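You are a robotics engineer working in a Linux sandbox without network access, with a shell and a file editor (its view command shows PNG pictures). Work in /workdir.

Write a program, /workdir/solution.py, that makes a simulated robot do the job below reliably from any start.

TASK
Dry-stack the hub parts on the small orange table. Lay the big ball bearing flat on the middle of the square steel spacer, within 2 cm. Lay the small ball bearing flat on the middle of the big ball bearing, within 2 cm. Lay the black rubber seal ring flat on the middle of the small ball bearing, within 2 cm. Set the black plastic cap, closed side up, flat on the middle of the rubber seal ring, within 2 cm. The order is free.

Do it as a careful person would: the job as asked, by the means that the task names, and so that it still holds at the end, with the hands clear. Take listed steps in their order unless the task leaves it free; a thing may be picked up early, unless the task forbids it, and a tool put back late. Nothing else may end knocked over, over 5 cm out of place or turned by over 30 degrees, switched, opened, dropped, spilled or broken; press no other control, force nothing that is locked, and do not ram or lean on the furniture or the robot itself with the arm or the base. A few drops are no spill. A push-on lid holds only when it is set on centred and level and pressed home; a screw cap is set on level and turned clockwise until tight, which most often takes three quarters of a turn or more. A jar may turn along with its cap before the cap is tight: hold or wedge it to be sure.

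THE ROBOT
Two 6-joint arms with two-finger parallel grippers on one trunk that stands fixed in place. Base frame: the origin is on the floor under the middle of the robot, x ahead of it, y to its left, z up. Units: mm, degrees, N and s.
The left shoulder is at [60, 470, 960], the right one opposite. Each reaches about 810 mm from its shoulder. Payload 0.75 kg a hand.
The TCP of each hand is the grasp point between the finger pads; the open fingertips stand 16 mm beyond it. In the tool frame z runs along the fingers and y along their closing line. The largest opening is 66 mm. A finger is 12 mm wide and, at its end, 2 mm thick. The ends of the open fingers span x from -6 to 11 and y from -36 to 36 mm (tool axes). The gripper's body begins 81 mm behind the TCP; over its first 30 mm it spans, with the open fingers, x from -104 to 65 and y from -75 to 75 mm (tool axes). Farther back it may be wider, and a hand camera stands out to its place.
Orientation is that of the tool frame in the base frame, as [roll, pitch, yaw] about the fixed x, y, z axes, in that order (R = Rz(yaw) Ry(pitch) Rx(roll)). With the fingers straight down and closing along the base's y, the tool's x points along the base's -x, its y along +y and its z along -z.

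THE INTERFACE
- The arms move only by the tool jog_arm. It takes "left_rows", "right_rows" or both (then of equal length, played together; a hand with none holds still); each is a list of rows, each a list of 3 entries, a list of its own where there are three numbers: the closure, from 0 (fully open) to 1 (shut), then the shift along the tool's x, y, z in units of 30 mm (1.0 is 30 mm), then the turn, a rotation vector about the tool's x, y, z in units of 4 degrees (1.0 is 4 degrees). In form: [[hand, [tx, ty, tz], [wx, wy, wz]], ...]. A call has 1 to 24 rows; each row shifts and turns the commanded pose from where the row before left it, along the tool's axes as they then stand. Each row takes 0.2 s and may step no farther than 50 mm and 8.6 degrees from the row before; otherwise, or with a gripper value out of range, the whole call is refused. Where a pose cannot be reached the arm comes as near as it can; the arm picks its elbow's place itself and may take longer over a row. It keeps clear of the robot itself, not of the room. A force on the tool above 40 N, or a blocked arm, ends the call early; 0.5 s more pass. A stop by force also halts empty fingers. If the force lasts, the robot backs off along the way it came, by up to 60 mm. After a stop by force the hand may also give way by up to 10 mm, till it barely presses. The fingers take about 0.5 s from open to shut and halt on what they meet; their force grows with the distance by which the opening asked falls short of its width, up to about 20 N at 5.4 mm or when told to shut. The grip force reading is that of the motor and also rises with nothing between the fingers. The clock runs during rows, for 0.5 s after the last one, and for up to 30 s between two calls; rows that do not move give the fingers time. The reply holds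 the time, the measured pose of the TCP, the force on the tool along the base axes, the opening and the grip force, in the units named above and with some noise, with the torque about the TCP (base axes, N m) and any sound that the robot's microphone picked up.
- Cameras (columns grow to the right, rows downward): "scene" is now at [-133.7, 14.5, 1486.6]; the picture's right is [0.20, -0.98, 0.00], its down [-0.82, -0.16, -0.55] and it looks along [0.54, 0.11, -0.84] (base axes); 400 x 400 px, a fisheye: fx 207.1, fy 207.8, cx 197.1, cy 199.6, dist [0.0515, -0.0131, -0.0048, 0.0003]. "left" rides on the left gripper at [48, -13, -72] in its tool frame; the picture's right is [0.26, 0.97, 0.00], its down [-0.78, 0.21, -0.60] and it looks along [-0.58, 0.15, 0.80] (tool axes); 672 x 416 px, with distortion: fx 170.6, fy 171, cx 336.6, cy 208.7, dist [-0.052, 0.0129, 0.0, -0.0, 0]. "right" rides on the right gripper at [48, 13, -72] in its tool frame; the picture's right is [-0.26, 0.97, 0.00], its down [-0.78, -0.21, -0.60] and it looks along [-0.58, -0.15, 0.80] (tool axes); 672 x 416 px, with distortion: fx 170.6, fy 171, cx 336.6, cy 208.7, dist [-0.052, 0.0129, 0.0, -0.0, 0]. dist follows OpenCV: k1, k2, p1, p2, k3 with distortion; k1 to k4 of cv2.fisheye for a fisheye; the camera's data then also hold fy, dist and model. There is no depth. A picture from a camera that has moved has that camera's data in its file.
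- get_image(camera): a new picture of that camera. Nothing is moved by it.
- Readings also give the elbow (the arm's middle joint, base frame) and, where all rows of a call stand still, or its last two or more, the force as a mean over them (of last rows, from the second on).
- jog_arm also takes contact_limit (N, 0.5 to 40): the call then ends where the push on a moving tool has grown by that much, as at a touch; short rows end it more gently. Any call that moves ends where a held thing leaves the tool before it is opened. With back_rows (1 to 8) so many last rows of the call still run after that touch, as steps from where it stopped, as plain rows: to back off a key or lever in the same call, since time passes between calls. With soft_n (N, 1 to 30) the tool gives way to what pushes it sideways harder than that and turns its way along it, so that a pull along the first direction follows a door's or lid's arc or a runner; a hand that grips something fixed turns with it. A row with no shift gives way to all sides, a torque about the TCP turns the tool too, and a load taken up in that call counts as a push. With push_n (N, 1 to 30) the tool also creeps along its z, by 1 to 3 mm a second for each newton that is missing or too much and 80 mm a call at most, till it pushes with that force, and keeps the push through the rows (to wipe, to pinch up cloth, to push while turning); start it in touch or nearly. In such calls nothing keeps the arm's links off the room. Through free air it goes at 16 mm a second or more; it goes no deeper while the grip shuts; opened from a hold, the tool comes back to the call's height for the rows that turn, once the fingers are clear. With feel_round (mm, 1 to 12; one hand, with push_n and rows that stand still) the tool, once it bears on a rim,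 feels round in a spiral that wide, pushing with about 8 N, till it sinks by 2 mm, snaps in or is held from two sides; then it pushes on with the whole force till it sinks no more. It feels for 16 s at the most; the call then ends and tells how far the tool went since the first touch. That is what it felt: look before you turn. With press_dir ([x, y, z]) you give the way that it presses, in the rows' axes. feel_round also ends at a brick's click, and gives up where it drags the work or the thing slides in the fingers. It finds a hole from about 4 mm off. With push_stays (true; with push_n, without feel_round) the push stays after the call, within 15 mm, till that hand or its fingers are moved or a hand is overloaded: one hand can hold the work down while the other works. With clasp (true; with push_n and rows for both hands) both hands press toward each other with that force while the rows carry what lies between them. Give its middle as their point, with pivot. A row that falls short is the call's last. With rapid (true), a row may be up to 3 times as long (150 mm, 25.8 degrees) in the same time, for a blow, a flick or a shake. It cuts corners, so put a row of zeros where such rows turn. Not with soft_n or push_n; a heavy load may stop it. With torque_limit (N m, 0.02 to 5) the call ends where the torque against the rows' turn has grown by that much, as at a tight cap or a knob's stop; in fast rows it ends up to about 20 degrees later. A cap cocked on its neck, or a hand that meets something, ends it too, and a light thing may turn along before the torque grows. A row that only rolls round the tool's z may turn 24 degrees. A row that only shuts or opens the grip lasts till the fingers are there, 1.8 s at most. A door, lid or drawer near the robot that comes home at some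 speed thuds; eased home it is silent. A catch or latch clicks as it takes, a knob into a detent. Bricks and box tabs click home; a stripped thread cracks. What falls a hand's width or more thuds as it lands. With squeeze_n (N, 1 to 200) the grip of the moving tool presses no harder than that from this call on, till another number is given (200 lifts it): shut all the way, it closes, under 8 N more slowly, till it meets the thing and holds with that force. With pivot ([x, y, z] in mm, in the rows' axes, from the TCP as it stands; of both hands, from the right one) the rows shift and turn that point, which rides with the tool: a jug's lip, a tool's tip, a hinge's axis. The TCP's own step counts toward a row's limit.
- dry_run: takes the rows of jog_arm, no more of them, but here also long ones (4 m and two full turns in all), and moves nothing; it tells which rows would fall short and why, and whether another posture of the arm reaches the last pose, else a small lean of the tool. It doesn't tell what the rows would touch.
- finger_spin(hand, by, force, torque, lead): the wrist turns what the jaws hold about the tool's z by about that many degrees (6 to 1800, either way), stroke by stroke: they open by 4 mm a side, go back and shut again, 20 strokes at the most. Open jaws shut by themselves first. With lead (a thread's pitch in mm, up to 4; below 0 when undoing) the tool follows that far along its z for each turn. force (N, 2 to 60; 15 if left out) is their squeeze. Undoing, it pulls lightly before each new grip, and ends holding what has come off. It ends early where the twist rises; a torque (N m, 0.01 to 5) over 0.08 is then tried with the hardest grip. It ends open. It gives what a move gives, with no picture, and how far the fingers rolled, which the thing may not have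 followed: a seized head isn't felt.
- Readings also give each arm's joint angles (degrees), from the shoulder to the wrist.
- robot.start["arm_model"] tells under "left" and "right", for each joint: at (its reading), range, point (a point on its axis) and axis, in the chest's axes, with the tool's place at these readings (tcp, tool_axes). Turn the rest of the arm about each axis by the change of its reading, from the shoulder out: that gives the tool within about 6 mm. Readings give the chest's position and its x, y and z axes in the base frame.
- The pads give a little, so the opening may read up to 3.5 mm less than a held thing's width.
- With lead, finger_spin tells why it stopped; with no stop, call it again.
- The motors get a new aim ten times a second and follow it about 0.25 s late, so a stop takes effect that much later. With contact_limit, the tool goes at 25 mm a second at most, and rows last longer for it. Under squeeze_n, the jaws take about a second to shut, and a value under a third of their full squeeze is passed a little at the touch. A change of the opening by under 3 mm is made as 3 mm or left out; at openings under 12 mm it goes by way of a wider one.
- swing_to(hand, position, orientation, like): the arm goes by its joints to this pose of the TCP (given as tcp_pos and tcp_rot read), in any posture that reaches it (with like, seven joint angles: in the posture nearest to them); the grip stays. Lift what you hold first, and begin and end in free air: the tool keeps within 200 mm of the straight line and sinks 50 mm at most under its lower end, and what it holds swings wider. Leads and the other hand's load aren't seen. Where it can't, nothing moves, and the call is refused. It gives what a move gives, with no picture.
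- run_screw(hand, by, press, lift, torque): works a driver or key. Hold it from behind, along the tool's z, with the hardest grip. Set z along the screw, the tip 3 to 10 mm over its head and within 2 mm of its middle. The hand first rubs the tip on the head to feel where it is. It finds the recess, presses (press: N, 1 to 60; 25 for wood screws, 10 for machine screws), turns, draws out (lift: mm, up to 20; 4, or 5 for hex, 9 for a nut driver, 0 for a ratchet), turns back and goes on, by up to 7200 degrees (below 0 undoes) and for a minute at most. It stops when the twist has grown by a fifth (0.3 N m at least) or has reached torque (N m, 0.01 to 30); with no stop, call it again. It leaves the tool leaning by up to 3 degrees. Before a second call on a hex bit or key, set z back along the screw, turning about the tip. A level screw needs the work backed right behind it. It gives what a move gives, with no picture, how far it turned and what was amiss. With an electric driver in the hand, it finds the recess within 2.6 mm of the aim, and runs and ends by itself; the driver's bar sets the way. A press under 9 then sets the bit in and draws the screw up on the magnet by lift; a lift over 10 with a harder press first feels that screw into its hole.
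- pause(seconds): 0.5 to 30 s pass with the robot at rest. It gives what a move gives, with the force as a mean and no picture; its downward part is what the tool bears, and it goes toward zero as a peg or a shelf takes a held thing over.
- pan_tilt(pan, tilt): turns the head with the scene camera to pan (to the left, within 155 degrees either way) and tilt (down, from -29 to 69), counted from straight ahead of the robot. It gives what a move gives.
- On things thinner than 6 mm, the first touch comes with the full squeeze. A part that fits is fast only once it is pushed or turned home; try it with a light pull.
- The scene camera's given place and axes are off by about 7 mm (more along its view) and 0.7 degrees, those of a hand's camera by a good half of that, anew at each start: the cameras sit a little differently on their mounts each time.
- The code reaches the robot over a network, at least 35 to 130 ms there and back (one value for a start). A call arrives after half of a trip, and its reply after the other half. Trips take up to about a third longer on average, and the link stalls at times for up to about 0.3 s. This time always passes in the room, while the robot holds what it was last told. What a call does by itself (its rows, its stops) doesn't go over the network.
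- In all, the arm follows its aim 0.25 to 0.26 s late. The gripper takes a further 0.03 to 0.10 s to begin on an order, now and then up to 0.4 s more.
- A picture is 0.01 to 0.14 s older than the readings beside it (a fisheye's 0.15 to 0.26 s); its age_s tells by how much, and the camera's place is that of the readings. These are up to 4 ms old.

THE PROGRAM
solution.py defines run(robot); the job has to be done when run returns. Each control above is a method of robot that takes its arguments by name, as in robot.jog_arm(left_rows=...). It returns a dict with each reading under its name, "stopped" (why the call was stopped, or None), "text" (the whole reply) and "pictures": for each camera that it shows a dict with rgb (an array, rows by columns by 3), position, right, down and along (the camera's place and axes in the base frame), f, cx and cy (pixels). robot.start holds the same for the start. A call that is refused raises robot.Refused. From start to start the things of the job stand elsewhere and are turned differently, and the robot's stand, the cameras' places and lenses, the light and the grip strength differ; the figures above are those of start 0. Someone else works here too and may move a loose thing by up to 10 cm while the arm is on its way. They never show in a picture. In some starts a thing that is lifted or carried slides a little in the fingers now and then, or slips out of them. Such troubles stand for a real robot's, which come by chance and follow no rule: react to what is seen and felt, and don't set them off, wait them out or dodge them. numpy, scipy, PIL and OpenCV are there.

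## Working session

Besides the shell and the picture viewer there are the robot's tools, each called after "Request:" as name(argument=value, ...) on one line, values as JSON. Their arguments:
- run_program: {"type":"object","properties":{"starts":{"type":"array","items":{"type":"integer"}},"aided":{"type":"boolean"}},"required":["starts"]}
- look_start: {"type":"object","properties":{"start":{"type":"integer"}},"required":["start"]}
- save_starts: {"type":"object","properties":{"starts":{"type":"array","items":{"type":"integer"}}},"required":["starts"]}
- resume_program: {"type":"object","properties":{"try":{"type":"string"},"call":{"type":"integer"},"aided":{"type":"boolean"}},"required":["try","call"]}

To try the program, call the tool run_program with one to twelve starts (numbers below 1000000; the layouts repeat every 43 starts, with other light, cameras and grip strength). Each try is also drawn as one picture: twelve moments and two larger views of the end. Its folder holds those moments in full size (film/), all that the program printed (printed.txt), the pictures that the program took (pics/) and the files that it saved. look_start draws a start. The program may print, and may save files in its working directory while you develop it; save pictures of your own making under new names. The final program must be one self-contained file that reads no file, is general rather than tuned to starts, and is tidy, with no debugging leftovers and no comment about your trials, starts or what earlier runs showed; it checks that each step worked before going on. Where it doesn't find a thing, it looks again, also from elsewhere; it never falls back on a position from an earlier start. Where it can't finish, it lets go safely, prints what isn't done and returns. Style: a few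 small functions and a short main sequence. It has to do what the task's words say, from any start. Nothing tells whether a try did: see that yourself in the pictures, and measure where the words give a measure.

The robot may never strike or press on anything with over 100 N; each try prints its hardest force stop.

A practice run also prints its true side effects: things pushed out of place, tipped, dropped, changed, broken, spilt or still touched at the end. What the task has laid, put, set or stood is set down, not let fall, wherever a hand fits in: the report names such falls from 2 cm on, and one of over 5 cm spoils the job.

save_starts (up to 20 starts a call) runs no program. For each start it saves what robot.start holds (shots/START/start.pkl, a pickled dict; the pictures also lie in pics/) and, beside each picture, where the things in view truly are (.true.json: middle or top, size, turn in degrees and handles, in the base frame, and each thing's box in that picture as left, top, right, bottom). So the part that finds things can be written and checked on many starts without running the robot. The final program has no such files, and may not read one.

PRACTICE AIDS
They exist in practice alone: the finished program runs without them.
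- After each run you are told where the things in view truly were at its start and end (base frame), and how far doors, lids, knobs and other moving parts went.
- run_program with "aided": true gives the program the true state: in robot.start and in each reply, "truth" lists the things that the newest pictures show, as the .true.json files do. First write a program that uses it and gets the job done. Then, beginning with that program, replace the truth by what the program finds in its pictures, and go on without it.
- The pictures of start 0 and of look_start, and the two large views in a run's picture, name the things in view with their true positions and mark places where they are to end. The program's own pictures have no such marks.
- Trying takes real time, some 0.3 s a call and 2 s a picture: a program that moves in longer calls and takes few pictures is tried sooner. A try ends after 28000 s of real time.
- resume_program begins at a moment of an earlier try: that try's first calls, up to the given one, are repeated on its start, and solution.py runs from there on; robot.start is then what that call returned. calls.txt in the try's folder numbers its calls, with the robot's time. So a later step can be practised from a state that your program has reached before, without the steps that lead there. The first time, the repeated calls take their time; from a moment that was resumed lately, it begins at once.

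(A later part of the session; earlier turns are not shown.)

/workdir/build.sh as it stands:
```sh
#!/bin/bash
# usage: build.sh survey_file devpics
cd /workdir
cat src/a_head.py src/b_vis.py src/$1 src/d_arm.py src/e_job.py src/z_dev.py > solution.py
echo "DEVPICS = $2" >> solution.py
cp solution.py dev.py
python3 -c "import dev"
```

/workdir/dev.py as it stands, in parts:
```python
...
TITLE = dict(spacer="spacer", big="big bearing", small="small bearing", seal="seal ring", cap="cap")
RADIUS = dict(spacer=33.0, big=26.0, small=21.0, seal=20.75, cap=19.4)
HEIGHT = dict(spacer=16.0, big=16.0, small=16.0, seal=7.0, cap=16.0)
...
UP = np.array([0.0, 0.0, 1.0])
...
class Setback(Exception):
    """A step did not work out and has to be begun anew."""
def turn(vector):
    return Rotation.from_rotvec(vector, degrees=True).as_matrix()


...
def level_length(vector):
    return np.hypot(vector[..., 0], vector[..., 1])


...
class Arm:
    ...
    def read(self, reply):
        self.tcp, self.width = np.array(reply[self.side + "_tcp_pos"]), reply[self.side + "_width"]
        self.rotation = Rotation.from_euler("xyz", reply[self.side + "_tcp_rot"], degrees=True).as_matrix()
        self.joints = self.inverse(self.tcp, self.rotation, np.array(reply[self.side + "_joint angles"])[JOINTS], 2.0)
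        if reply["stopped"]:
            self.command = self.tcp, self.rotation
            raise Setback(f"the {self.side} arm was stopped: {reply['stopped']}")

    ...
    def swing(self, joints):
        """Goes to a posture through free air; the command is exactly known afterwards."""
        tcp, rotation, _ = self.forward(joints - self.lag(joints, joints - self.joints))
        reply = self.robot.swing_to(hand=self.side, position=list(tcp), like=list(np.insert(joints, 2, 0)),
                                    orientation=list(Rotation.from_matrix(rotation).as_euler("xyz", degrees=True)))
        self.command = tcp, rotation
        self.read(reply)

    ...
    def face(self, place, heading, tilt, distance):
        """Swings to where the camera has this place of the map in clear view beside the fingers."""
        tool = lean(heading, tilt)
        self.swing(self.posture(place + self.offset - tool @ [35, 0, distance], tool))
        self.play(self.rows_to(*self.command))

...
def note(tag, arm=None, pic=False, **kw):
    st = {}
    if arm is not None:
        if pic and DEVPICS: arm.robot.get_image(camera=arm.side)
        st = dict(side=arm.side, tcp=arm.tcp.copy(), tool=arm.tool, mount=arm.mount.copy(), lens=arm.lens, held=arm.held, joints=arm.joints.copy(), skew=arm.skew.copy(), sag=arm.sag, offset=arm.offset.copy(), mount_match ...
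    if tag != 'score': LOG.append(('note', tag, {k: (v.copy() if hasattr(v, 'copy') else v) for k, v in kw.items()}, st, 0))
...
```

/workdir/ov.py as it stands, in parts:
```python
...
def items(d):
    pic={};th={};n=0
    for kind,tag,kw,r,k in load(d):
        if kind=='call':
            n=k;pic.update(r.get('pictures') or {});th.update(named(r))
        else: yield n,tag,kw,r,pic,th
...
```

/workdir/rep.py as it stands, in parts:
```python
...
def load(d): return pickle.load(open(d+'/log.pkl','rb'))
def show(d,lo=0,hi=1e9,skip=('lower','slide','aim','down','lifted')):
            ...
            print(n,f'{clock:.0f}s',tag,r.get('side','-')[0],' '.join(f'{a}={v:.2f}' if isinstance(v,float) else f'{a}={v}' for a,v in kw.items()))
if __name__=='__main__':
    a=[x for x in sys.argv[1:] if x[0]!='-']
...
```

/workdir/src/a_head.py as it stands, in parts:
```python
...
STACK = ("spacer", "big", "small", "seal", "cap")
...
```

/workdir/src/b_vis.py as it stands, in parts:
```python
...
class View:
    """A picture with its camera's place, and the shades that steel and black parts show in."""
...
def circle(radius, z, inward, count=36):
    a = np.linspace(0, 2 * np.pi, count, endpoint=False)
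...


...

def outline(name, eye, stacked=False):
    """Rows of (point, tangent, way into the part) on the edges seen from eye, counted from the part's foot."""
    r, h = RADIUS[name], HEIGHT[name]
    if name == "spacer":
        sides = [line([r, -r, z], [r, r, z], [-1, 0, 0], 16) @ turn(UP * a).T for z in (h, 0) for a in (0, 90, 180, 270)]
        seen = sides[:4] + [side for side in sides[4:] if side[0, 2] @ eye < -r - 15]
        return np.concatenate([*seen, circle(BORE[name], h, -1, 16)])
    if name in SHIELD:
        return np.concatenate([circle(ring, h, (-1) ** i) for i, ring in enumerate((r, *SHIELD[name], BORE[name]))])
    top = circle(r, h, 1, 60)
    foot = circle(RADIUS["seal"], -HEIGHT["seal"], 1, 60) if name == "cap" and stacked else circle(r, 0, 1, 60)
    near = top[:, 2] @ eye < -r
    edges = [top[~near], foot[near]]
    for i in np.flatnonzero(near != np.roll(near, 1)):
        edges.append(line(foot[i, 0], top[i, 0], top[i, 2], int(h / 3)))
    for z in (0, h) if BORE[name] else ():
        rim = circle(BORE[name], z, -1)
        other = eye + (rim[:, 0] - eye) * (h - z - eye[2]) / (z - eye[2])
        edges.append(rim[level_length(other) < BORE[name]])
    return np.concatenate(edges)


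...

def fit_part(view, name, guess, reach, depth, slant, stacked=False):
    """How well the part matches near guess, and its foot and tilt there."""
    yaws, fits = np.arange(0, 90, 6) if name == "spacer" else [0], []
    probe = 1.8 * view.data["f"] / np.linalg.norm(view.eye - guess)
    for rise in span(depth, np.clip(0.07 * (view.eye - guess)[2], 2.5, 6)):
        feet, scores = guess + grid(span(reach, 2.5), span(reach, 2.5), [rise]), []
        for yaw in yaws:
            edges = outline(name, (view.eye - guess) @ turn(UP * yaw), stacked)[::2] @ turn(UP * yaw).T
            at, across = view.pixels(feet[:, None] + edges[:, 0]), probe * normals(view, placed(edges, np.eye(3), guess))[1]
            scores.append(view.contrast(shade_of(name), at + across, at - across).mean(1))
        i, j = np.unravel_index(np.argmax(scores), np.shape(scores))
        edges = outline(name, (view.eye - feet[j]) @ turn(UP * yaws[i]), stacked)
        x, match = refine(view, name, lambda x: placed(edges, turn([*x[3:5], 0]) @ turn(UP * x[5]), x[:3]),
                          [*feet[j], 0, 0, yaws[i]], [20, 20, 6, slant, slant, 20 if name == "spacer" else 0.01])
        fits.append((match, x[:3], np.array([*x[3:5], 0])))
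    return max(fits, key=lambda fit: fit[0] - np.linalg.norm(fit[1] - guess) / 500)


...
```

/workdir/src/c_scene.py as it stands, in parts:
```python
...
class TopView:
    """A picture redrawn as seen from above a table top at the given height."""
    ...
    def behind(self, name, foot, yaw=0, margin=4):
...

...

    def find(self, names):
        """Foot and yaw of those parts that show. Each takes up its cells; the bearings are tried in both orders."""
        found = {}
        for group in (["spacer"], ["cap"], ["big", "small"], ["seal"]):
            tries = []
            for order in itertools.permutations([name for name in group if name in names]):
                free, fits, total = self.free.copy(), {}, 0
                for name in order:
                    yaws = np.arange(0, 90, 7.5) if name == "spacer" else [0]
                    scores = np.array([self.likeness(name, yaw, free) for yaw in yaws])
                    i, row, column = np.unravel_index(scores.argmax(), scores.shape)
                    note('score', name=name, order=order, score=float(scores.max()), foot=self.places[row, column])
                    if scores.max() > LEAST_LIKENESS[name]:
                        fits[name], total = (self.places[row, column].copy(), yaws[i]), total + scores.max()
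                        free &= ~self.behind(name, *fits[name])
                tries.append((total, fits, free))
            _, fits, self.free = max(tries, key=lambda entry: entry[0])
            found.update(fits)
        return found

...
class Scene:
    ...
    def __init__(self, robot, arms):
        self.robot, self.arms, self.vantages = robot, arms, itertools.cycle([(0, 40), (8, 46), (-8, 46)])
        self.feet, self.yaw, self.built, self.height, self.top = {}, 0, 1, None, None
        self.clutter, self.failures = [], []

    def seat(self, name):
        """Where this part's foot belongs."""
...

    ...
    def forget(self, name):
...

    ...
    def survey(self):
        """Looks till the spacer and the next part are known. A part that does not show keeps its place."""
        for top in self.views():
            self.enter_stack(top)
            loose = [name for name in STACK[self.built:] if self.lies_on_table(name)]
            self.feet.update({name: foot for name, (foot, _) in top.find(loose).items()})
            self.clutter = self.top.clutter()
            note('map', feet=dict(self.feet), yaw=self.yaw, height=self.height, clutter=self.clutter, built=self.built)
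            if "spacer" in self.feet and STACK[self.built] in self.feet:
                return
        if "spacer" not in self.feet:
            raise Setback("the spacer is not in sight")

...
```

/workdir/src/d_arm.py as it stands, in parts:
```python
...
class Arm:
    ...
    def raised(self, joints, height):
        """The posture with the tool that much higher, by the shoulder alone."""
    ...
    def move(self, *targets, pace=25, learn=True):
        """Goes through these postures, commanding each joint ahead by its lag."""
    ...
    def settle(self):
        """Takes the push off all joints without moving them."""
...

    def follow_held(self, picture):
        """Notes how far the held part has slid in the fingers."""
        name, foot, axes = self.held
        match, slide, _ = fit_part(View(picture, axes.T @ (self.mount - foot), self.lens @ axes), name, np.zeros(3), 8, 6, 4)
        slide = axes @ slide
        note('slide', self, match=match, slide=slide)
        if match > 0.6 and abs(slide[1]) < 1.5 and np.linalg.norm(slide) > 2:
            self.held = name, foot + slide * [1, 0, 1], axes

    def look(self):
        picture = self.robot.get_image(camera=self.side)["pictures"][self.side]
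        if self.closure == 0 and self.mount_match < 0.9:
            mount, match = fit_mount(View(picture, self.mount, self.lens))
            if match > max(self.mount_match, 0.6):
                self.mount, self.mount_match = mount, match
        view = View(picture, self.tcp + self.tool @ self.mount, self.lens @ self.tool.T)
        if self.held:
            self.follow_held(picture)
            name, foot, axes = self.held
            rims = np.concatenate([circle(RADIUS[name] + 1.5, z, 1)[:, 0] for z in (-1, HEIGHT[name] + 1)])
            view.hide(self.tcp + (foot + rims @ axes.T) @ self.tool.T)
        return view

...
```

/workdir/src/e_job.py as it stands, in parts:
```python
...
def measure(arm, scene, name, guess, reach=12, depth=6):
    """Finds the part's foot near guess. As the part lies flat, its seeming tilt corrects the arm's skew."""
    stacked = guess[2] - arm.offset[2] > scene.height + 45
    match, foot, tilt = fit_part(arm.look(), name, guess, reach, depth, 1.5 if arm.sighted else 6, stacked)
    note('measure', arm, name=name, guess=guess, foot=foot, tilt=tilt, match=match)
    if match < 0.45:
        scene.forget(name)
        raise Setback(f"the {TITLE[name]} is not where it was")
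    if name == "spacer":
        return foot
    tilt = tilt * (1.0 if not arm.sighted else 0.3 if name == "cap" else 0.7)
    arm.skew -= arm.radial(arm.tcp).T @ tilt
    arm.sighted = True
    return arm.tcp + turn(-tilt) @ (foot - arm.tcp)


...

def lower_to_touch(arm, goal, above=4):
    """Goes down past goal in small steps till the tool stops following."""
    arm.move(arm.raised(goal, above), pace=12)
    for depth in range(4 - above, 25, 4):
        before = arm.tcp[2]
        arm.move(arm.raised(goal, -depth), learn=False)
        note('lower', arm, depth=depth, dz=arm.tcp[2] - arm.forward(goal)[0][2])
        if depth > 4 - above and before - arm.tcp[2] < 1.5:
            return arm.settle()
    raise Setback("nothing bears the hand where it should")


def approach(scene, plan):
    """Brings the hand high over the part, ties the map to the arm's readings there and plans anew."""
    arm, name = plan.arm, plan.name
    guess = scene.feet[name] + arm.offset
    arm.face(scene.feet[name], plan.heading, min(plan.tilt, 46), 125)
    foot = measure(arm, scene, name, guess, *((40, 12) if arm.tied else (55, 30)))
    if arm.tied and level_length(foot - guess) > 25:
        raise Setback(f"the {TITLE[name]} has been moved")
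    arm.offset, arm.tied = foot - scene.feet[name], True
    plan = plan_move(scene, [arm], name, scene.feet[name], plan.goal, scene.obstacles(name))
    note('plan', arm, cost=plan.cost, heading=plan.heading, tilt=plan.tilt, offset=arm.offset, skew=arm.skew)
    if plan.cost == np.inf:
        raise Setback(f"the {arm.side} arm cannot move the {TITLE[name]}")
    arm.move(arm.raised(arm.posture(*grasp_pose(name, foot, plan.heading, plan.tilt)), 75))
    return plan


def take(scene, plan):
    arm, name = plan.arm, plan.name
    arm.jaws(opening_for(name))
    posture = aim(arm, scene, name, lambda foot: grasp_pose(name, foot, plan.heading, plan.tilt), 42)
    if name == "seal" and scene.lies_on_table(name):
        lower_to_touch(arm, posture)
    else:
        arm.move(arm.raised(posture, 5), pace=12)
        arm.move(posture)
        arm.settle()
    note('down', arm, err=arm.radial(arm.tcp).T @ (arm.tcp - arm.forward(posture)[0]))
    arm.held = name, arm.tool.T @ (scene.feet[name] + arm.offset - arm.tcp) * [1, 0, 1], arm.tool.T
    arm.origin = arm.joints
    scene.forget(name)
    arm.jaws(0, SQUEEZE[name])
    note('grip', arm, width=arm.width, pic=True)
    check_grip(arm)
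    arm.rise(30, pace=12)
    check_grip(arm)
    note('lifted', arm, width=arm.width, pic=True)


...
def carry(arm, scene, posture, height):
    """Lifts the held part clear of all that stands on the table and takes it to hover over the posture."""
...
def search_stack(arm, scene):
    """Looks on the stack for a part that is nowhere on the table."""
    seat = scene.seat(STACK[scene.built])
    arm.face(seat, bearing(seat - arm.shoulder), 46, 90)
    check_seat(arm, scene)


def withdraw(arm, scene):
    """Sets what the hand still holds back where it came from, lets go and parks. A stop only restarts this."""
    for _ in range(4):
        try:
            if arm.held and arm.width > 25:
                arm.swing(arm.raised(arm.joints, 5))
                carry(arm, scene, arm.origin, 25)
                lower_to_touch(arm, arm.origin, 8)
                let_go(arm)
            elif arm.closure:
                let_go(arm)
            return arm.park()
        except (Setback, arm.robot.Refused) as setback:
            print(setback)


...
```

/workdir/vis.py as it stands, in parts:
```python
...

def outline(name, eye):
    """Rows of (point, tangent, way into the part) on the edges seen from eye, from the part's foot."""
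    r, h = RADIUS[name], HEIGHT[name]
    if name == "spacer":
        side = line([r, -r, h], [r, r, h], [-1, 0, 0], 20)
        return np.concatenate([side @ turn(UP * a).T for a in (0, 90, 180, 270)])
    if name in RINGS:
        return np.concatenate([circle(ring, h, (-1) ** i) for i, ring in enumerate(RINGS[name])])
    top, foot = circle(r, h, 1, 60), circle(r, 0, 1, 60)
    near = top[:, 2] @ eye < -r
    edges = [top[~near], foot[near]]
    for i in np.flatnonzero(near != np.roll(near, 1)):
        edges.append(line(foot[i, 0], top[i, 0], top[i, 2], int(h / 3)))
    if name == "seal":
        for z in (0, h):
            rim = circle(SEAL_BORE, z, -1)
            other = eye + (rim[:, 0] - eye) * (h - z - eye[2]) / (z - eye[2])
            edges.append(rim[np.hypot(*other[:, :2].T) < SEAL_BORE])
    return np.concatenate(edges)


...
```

```bash
cd /workdir; python3 rep.py 010_start69 | cut -c1-220 | tail -n +12 | head -40; python3 rep.py 010_start76 | cut -c1-220 | tail -22; time python3 t17.py | tail -8
```

```text
30 40s placed r name=big off=[1.  0.6 0.6]
34 map h1000 b2 spa[ 608  -60 1000] cap[ 478  -18 1000] sma[ 378  -42 1000] sea[ 602   56 1000] big[ 608  -59 1016] cl []
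34 45s choose r name=small cost=4.81 goal=[ 608.5  -58.9 1032. ]
37 51s measure r name=small guess=[381.9 -49.6 986.7] foot=[388.8 -51.5 986.5] tilt=[ 0.1 -0.1  0. ] match=0.91
37 51s plan r cost=5.00 heading=53.37 tilt=50 offset=[ 10.7  -9.6 -13.7] skew=[-0.8  0.1  0. ]
41 56s measure r name=small guess=[388.7 -51.6 986.4] foot=[389.5 -52.6 985.7] tilt=[ 0.1 -0.3  0. ] match=0.92
45 62s grip r width=40.20
48 68s measure r name=big guess=[ 619.8  -69.6 1001.6] foot=[ 612.   -66.5 1003.1] tilt=[-0.1  0.2  0. ] match=0.82
50 69s measure r name=big guess=[ 612.2  -66.4 1003.1] foot=[ 612.3  -66.2 1003.3] tilt=[ 0.1 -0.   0. ] match=0.82
54 75s set r err=[ 0.7  0.8 -0.4] width=40.00 tilt=50
57 78s measure r name=small guess=[ 612.3  -66.3 1019.3] foot=[ 597.9  -72.9 1019. ] tilt=[-0.2  0.4  0. ] match=0.22
57 78s setback r why=the small bearing is not where it was width=66.00
60 map h1000 b2 spa[ 608  -60 1000] cap[ 482  -22 1000] sea[ 606   52 1000] big[ 608  -59 1016] cl []
62 map h1000 b2 spa[ 608  -60 1000] cap[ 484  -20 1000] sea[ 606   54 1000] big[ 608  -59 1016] cl []
68 map h1000 b2 spa[ 608  -60 1000] cap[ 488  -18 1000] sea[ 606   54 1000] big[ 608  -59 1016] sma[ 606   54 1000] cl []
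68 97s choose l name=small cost=15.91 goal=[ 388.   68. 1000.]
71 102s measure l name=small guess=[ 606.   54. 1000.] foot=[ 565.9   76.7 1024.1] tilt=[ 1.  -1.8  0. ] match=0.32
71 102s setback l why=the small bearing is not where it was width=66.00
74 map h1000 b2 spa[ 608  -60 1000] cap[ 478  -18 1000] sea[ 602   56 1000] big[ 608  -59 1016] cl []
76 map h1000 b2 spa[ 608  -60 1000] cap[ 482  -22 1000] sea[ 606   52 1000] big[ 608  -59 1016] cl []
82 map h1000 b2 spa[ 608  -60 1000] cap[ 488  -18 1000] sea[ 606   52 1000] big[ 608  -59 1016] sma[ 606   56 1000] cl []
82 120s choose l name=small cost=19.69 goal=[ 388.   68. 1000.]
85 125s measure l name=small guess=[ 606.   56. 1000.] foot=[ 580.8   92.9 1020. ] tilt=[-1.4 -0.3  0. ] match=0.33
85 125s setback l why=the small bearing is not where it was width=66.00
89 map h1000 b2 spa[ 608  -60 1000] cap[ 484  -18 1000] sea[ 606   54 1000] big[ 608  -59 1016] cl []
91 map h1000 b2 spa[ 608  -60 1000] cap[ 478  -18 1000] sea[ 602   56 1000] big[ 608  -59 1016] cl []
97 map h1000 b2 spa[ 608  -60 1000] cap[ 488  -18 1000] sea[ 602   56 1000] big[ 608  -59 1016] sma[ 608   54 1000] cl []
97 145s choose l name=small cost=18.14 goal=[ 388.   68. 1000.]
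100 151s measure l name=small guess=[ 608.   54. 1000.] foot=[ 557.9   55.2 1028.1] tilt=[ 0.4 -2.3  0. ] match=0.35
100 151s setback l why=the small bearing is not where it was width=66.00
104 map h1000 b2 spa[ 608  -60 1000] cap[ 482  -22 1000] sea[ 606   52 1000] big[ 608  -59 1016] cl []
106 map h1000 b2 spa[ 608  -60 1000] cap[ 482  -18 1000] sea[ 606   54 1000] big[ 608  -59 1016] cl []
112 map h1000 b2 spa[ 608  -60 1000] cap[ 488  -18 1000] sea[ 606   54 1000] big[ 608  -59 1016] sma[ 606   54 1000] cl []
112 172s choose l name=small cost=17.91 goal=[ 388.   68. 1000.]
115 177s measure l name=small guess=[ 606.   54. 1000.] foot=[ 568.4   74.5 1022.1] tilt=[-1.3 -2.7  0. ] match=0.31
115 177s setback l why=the small bearing is not where it was width=66.00
118 map h1000 b2 spa[ 608  -60 1000] cap[ 478  -18 1000] sea[ 602   56 1000] big[ 608  -59 1016] cl []
120 map h1000 b2 spa[ 608  -60 1000] cap[ 482  -22 1000] sea[ 606   52 1000] big[ 608  -59 1016] cl []
126 map h1000 b2 spa[ 608  -60 1000] cap[ 488  -18 1000] sea[ 606   52 1000] big[ 608  -59 1016] sma[ 606   54 1000] cl []
126 196s choose l name=small cost=20.77 goal=[ 388.   68. 1000.]
100 117s measure r name=cap guess=[621.5   7.4 988. ] foot=[619.2   8.9 987.7] tilt=[-0.1  0.1  0. ] match=0.87
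102 119s measure r name=cap guess=[619.2   9.  987.7] foot=[619.    9.2 987.8] tilt=[-0.2  0.2  0. ] match=0.86
106 125s grip r width=38.40
110 134s measure r name=seal guess=[ 456.6   38.8 1035.8] foot=[ 450.2   39.1 1034.5] tilt=[ 0.  -0.1  0. ] match=0.75
112 136s measure r name=seal guess=[ 450.1   39.1 1034.5] foot=[ 449.9   39.5 1034.7] tilt=[ 0.  -0.2  0. ] match=0.75
114 137s measure r name=seal guess=[ 449.7   39.5 1034.6] foot=[ 449.8   39.7 1034.8] tilt=[0.1 0.2 0. ] match=0.77
116 138s measure r name=seal guess=[ 449.9   39.6 1034.8] foot=[ 449.8   39.5 1035. ] tilt=[ 0.1 -0.1  0. ] match=0.76
121 145s set r err=[ 1.9  0.2 -2.6] width=38.40 tilt=54
124 148s measure r name=cap guess=[ 449.7   39.5 1042. ] foot=[ 446.6   36.1 1045.7] tilt=[-0.1  0.1  0. ] match=0.42
124 148s setback r why=the cap is not where it was width=65.90
127 map h993 b4 spa[458  16 993] big[ 457   16 1009] sma[ 457   18 1025] sea[ 458   17 1041] cl [[595, 45, 1004, 16]]
129 map h993 b4 spa[458  16 993] big[ 457   16 1009] sma[ 457   18 1025] sea[ 458   17 1041] cl [[595, 43, 1004, 15]]
133 map h993 b4 spa[458  16 993] big[ 457   16 1009] sma[ 457   18 1025] sea[ 458   17 1041] cl [[595, 43, 1004, 15]]
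137 map h993 b4 spa[458  16 993] big[ 457   16 1009] sma[ 457   18 1025] sea[ 458   17 1041] cl [[595, 43, 1004, 15]]
140 168s measure r name=cap guess=[ 449.7   39.5 1042. ] foot=[ 453.7   37.7 1043.3] tilt=[-0.1  0.1  0. ] match=0.44
140 168s setback r why=the cap is not where it was width=65.90
143 map h993 b4 spa[458  16 993] big[ 457   16 1009] sma[ 457   18 1025] sea[ 458   17 1041] cl [[599, 43, 1004, 16]]
145 map h993 b4 spa[458  16 993] big[ 457   16 1009] sma[ 457   18 1025] sea[ 458   17 1041] cl [[597, 45, 1004, 15]]
149 map h993 b4 spa[458  16 993] big[ 457   16 1009] sma[ 457   18 1025] sea[ 458   17 1041] cl [[597, 45, 1004, 15]]
153 map h993 b4 spa[458  16 993] big[ 457   16 1009] sma[ 457   18 1025] sea[ 458   17 1041] cl [[597, 45, 1004, 15]]
156 187s measure r name=cap guess=[ 449.7   39.5 1042. ] foot=[ 452.2   35.8 1045.2] tilt=[-0.   0.1  0. ] match=0.47
156 187s placed r name=cap off=[-1.3 -4.3  3.2]
008_5.0 h995 [332. 401.] [-6.  9.] rel4 [] clutter [([-2.0, 4.0], 17)]
008_7.0 h983 [325. 387.] [-16.   5.] rel3 [] clutter []
[[0.69 0.46 0.39 0.37 0.67 0.12]
 [0.74 0.47 0.43 0.39 0.75 0.14]
 [0.84 0.62 0.64 0.49 0.81 0.21]] 34
false [[0.37 0.19 0.25 0.07 0.49]
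 [0.58 0.33 0.4  0.14 0.56]]
[ 953.79  977.48  998.3  1011.67 1024.64]
real	3m5.909s
user	2m54.610s
sys	0m9.538s
```

```bash
cd /workdir; cat t21.py; cat > t22.py <<'E'
import pickle,glob,sys
exec(open('src/a_head.py').read()+open('src/b_vis.py').read())
np.set_printoptions(precision=1,suppress=True,linewidth=200)
for d in sorted(glob.glob('runs/010*')+glob.glob('runs/009*')):
    pic=None
    for kind,tag,kw,r,k in pickle.load(open(d+'/log.pkl','rb')):
        if kind=='call' and r.get('pictures') and tag=='get_image': pic=list(r['pictures'].values())[0];n=k
        if kind=='note' and tag=='measure' and kw['name']=='cap' and kw['guess'][2]>1020:
            v=View(pic,r['tcp']+r['tool']@r['mount'],r['lens']@r['tool'].T)
            out=[fit_part(v,'cap',kw['guess'],22,0,1.5,s) for s in (True,False)]
            print(d[5:],n,*[f'{m:.2f} {f-kw["guess"]}' for m,f,t in out])
E
python3 t22.py
```

```text
from ov import *
import dev,time
def fit2(view,name,guess,reach,depth,slant,stacked=False,PR=2.0,DZ=6):
    yaws, fits = np.arange(0, 90, 6) if name == "spacer" else [0], []
    probe = PR * view.data["f"] / np.linalg.norm(view.eye - guess)
    for rise in span(depth, DZ):
        feet, scores = guess + grid(span(reach, 2.5), span(reach, 2.5), [rise]), []
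        for yaw in yaws:
            edges = outline(name, (view.eye - guess) @ turn(UP * yaw), stacked)[::2] @ turn(UP * yaw).T
            at, across = view.pixels(feet[:, None] + edges[:, 0]), probe * normals(view, placed(edges, np.eye(3), guess))[1]
            scores.append(view.contrast(shade_of(name), at + across, at - across).mean(1))
        i, j = np.unravel_index(np.argmax(scores), np.shape(scores))
        edges = outline(name, (view.eye - feet[j]) @ turn(UP * yaws[i]), stacked)
        x, match = refine(view, name, lambda x: placed(edges, turn([*x[3:5], 0]) @ turn(UP * x[5]), x[:3]),
                          [*feet[j], 0, 0, yaws[i]], [20, 20, 6, slant, slant, 20 if name == "spacer" else 0.01])
        fits.append((match, x[:3], np.array([*x[3:5], 0])))
    return max(fits, key=lambda fit: fit[0])
F={'new':fit_part}
rng=np.random.default_rng(0);res={k:[] for k in F}
for d in sorted(glob.glob('runs/00[89]*')):
    for n,tag,kw,st,pic,th in items(d):
        if tag!='measure' or kw['match']<.3 or kw['name']=='spacer': continue
        t=np.degrees(np.arccos(-st['tool'][2,2]))
        if t<48 and rng.random()>.15: continue
        v=mkview(pic[st['side']],st);nm=kw['name'];stk=nm=='cap' and th['cap']['centre'][2]>1030
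        if v.pixels(kw['foot'][None])[0,1]<25: continue
        g=kw['foot']+rng.uniform(-1,1,3)*[12,12,6]
        R={k:f(v,nm,g,20,6,1.5,stk) for k,f in F.items()};best=max(R.values(),key=lambda r:r[0])
        for k,r in R.items(): res[k].append((r[0],np.linalg.norm(r[1]-best[1])))
        if any(r[0]<.55 or np.linalg.norm(r[1]-best[1])>3 for r in R.values()): print(d[5:],n,nm,f't{t:.0f}',{k:(round(float(r[0]),2),round(float(np.linalg.norm(r[1]-best[1])),1)) for k,r in R.items()})
for k,v in res.items(): v=np.array(v);print(k,len(v),(v[:,0]<.55).sum(),(v[:,1]>3).sum(),v[:,0].mean().round(3))
009_start50 118 0.91 [0.4 0.7 0.1] 0.79 [-1.3 -1.   0.9]
009_start57 125 0.86 [ 0.  -0.2  0.5] 0.76 [-2.2  0.3  1.1]
009_start58 120 0.74 [-0.4  1.5 -0.5] 0.75 [-3.   2.   0.6]
009_start64 148 0.87 [ 0.5 -0.4  0.9] 0.69 [-0.1 -1.   1.4]
010_start56 129 0.78 [-0.2 -0.3  0.7] 0.73 [-2.9  2.3  3.8]
010_start68 133 0.81 [ 0.6  0.9 -0.4] 0.76 [-1.6 -0.8  1.7]
010_start71 119 0.89 [-0.3 -0.1  1.2] 0.69 [-2.7  2.   2.6]
010_start76 124 0.42 [-3.1 -3.4  3.7] 0.86 [-7.7 -8.   0.9]
010_start76 140 0.44 [ 4.  -1.7  1.3] 0.85 [-0.9 -7.3  0.4]
010_start76 156 0.47 [ 2.5 -3.7  3.2] 0.86 [-1.3 -8.   0.6]
010_start79 117 0.75 [-0.9 -0.9  0.6] 0.73 [-1.3 -1.3  0.8]
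010_start81 120 0.78 [ 1.6  1.9 -1.9] 0.65 [ 0.7  0.3 -0.7]
010_start85 124 0.83 [-0.3  0.  -0.2] 0.79 [-2.  -1.4  0.6]
```

```bash
cd /workdir; cp -r src old/src_010; python3 - <<'E'
import re
def sub(f,a,b,n=1):
    s=open(f).read(); assert s.count(a)>=1,(f,a); s=s.replace(a,b); open(f,'w').write(s)
f='src/b_vis.py'
sub(f,'def outline(name, eye, stacked=False):','def outline(name, eye):')
sub(f,'''    top = circle(r, h, 1, 60)
    foot = circle(RADIUS["seal"], -HEIGHT["seal"], 1, 60) if name == "cap" and stacked else circle(r, 0, 1, 60)
''','''    top, foot = circle(r, h, 1, 60), circle(r, 0, 1, 60)
''')
sub(f,'depth, slant, stacked=False):','depth, slant):')
sub(f,'@ turn(UP * yaw), stacked)[::2]','@ turn(UP * yaw))[::2]')
sub(f,'@ turn(UP * yaws[i]), stacked)','@ turn(UP * yaws[i]))')
f='src/d_arm.py'
s=open(f).read()
a=s.index('    def follow_held'); b=s.index('    def look(self)')
s=s[:a]+s[b:]
s=s.replace('            self.follow_held(picture)\n','')
open(f,'w').write(s)
f='src/e_job.py'
sub(f,'''    stacked = guess[2] - arm.offset[2] > scene.height + 45
''','')
sub(f,'1.5 if arm.sighted else 6, stacked)','1.5 if arm.sighted else 6)')
sub(f,'''    lower_to_touch(arm, posture)
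    note('set',''','''    lower(arm, arm.raised(posture, -1))
    note('set',''')
sub(f,'''def lower_to_touch(arm, goal, above=4):''','''def lower(arm, goal):
    arm.move(arm.raised(goal, 5), pace=12)
    arm.move(goal, learn=False)


def lower_to_touch(arm, goal, above=4):''')
sub(f,'''        arm.move(arm.raised(posture, 5), pace=12)
        arm.move(posture)
        arm.settle()
''','''        lower(arm, posture)
        arm.settle()
''')
E
grep -n "stacked" src/*.py; cat mkset.py | head -20; python3 - <<'E'
import pickle
S=pickle.load(open('/workdir/set.pkl','rb'));print(len(S),[s[0] for s in S])
E
```

```text
src/c_scene.py:107:    """Where the parts' feet are in the head camera's frame, and how many of the parts are stacked."""
src/e_job.py:227:    """Counts the next part as stacked if the hand sees it on the middle of the one below."""
src/e_job.py:290:            return print("All parts are stacked.")
src/e_job.py:291:    print("Not stacked:", ", ".join(TITLE[name] for name in STACK[scene.built:]))
import pickle,glob,lay,numpy as np
from dev import named
S=[]
for i in sorted(int(p.split('/')[1]) for p in glob.glob('shots/*/start.pkl')):
    st=pickle.load(open(f'shots/{i}/start.pkl','rb')); S.append((f's{i}',st['pictures']['scene'],lay.truth(i)))
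for d in sorted(glob.glob('runs/006*')):
    for t,r in pickle.load(open(d+'/log.pkl','rb')):
        if t=='scene': S.append((d[5:],r['pictures']['scene'],named(r)))
for d in sorted(glob.glob('runs/*')):
    if d<'runs/007': continue
    th={};k=0
    for kind,tag,kw,r,n in pickle.load(open(d+'/log.pkl','rb'))[1:]:
        if kind=='call':
            th.update(named(r))
            if 'scene' in (r.get('pictures') or {}) and 'truth' in r: S.append((d[5:].replace('start','')+f'.{k}',r['pictures']['scene'],dict(th)));k+=1
pickle.dump(S,open('set.pkl','wb'));print(len(S))
123 ['s0', 's1', 's2', 's3', 's4', 's5', 's6', 's7', 's8', 's9', 's10', 's11', 's12', 's13', 's14', 's15', 's16', 's17', 's18', 's19', 's20', 's21', 's22', 's23', 's24', 's25', 's26', 's27', 's28', 's29', 's30', 's31', 's32', 's33', 's34', 's35', 's36', 's37', 's38', 's39', 's40', 's41', 's42', 's43', 's44', 's45', '006_start0', '006_start13', '006_start15', '006_start18', '006_start2', '006_start7', '007_0.0', '007_0.1', '007_0.2', '007_0.3', '007_0.4', '007_2.0', '007_2.1', '007_2.2', '007_2.3', '007_2.4', '008_11.0', '008_11.1', '008_11.2', '008_11.3', '008_11.4', '008_13.0', '008_15.0', '008_15.1', '008_15.2', '008_15.3', '008_15.4', '008_15.5', '008_15.6', '008_15.7', '008_18.0', '008_18.1', '008_18.2', '008_18.3', '008_18.4', '008_21.0', '008_21.1', '008_21.2', '008_21.3', '008_3.0', '008_3.1', '008_3.2', '008_3.3', '008_3.4', '008_3.5', '008_3.6', '008_31.0', '008_31.1', '008_31.2', '008_31.3', '008_31.4', '008_33.0', '008_33.1', '008_33.2', '008_33.3', '008_33.4', '008_36.0', '008_36.1', '008_36.2', '008_36.3', '008_36.4', '008_36.5', '008_42.0', '008_42.1', '008_42.2', '008_42.3', '008_42.4', '008_5.0', '008_5.1', '008_5.2', '008_5.3', '008_5.4', '008_7.0', '008_7.1', '008_7.2', '008_7.3', '008_7.4']
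```

```bash
cd /workdir; nproc; cat > t23.py <<'E'
import pickle,sys,time
from multiprocessing import Pool
def note(tag,**kw): pass
src=open('src/a_head.py').read()+open('src/b_vis.py').read()+open('src/c_scene.py').read()
A={'note':note};exec(src,A)
B={'note':note};exec(src.replace('["big", "small"], ["seal"])','["big", "small", "seal"])'),B)
exec(src)
cv2.setNumThreads(1)
S=[s for s in pickle.load(open('set.pkl','rb')) if '.' not in s[0] or s[0].endswith('.0')]
def job(s):
    n,p,th=s;out=[]
    ref=TopView(View(p),995.).find(STACK)
    if len(ref)<5: return [(n,'ref',len(ref))]
    for miss in (None,'big','small','cap','seal'):
        for tag,M in (('A',A),('B',B)):
            T=M['TopView'](M['View'](p),995.)
            if miss:
                m=T.behind(miss,*ref[miss],6);T.black[m]=0;T.grey[m]=0
            T.free&=~T.behind('spacer',*ref['spacer'])
            f=T.find(STACK[1:])
            bad=[k for k in STACK[1:] if (k==miss and k in f) or (k!=miss and (k not in f or np.linalg.norm(f[k][0]-ref[k][0])>10))]
            if bad: out.append((n,tag,miss,bad))
    return out
if __name__=='__main__':
    import collections
    R=sum(Pool().map(job,S[::2]),[]);print(len(S[::2]));print(collections.Counter((r[1],r[2],str(r[3:])) for r in R))
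E
time python3 t23.py
```

```text
2
33
Counter({('A', 'small', "(['small'],)"): 12, ('B', 'small', "(['small'],)"): 12, ('A', 'big', "(['big'],)"): 9, ('B', 'big', "(['big'],)"): 9, ('B', 'seal', "(['seal'],)"): 9, ('ref', 4, '()'): 9, ('A', 'cap', "(['cap'],)"): 5, ('B', 'cap', "(['cap'],)"): 5, ('A', 'big', "(['big', 'small'],)"): 2, ('B', 'big', "(['big', 'small'],)"): 2, ('ref', 3, '()'): 2, ('A', 'seal', "(['seal'],)"): 1})
real	2m26.607s
user	4m8.347s
sys	0m19.114s
```

```bash
cd /workdir; python3 mkset.py; sed -i "s/if '.' not in s\[0\] or s\[0\].endswith('.0')\]/if s[0].endswith('.0')]/; s/S\[::2\]/S/g; s/if bad: out.append((n,tag,miss,bad))/if bad: out.append((n,tag,miss,bad,[(k,min((np.linalg.norm(f[k][0]-ref[j][0]).round(),j) for j in ref)[1] if min(np.linalg.norm(f[k][0]-ref[j][0]) for j in ref)<20 else 'other') for k in bad if k in f]))/" t23.py; time python3 t23.py
```

```text
286
33
Counter({('B', 'seal', "(['seal'], [('seal', 'big')])"): 7, ('A', 'small', "(['small'], [('small', 'other')])"): 6, ('B', 'small', "(['small'], [('small', 'other')])"): 6, ('A', 'small', "(['small'], [('small', 'big')])"): 3, ('B', 'small', "(['small'], [('small', 'big')])"): 3, ('A', 'big', "(['big'], [('big', 'other')])"): 3, ('B', 'big', "(['big'], [('big', 'other')])"): 3, ('B', 'seal', "(['seal'], [('seal', 'small')])"): 3, ('A', 'big', "(['big', 'small'], [('big', 'small'), ('small', 'other')])"): 3, ('B', 'big', "(['big', 'small'], [('big', 'small'), ('small', 'other')])"): 3, ('A', 'cap', "(['seal', 'cap'], [('cap', 'seal')])"): 1, ('B', 'cap', "(['seal', 'cap'], [('seal', 'big'), ('cap', 'seal')])"): 1})
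real	3m25.528s
user	5m46.741s
sys	0m27.192s
```

```bash
cd /workdir; python3 - <<'E'
def sub(f,a,b,n=1):
    s=open(f).read(); assert s.count(a)==1,(f,a,s.count(a)); s=s.replace(a,b); open(f,'w').write(s)
f='src/c_scene.py'
sub(f,'''    def find(self, names):
        """Foot and yaw of those parts that show. Each takes up its cells; the bearings are tried in both orders."""
''','''    def find(self, names, misses=()):
        """Foot and yaw of those parts that show, except where a hand has looked for them in vain.
        Each part takes up its cells; the bearings are tried in both orders."""
''')
sub(f,'''                    i, row, column = np.unravel''','''                    for foot in (foot for missed, foot in misses if missed == name):
                        scores *= level_length(self.places - foot) > 20
                    i, row, column = np.unravel''')
sub(f,'self.clutter, self.failures = [], []','self.clutter, self.failures, self.misses = [], [], []')
sub(f,'top.find(loose).items()','top.find(loose, self.misses).items()')
f='src/e_job.py'
sub(f,'''        scene.forget(name)
        raise Setback(f"the {TITLE[name]} is not where it was")''','''        scene.forget(name)
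        scene.misses.append((name, guess - arm.offset))
        raise Setback(f"the {TITLE[name]} is not where it was")''')
sub(f,'''*((40, 12) if arm.tied else (55, 30)))''','''40 if arm.tied else 55, 12 if arm.sighted else 30)''')
sub(f,'''    seat = scene.seat(STACK[scene.built])
    arm.face(''','''    seat = scene.seat(STACK[scene.built])
    scene.misses.clear()
    arm.face(''')
sub(f,'''            if arm.held and arm.width > 25:
                arm.swing(arm.raised(arm.joints, 5))
                carry(''','''            if arm.held:
                arm.swing(arm.raised(arm.joints, 5))
            if arm.held and arm.width > 25:
                carry(''')
sub(f,'''        withdraw(arm, scene)
        if scene.built''','''        for each in arms:
            withdraw(each, scene)
        if scene.built''')
E
./build.sh c_scene.py False
```

```text
(no output)
```

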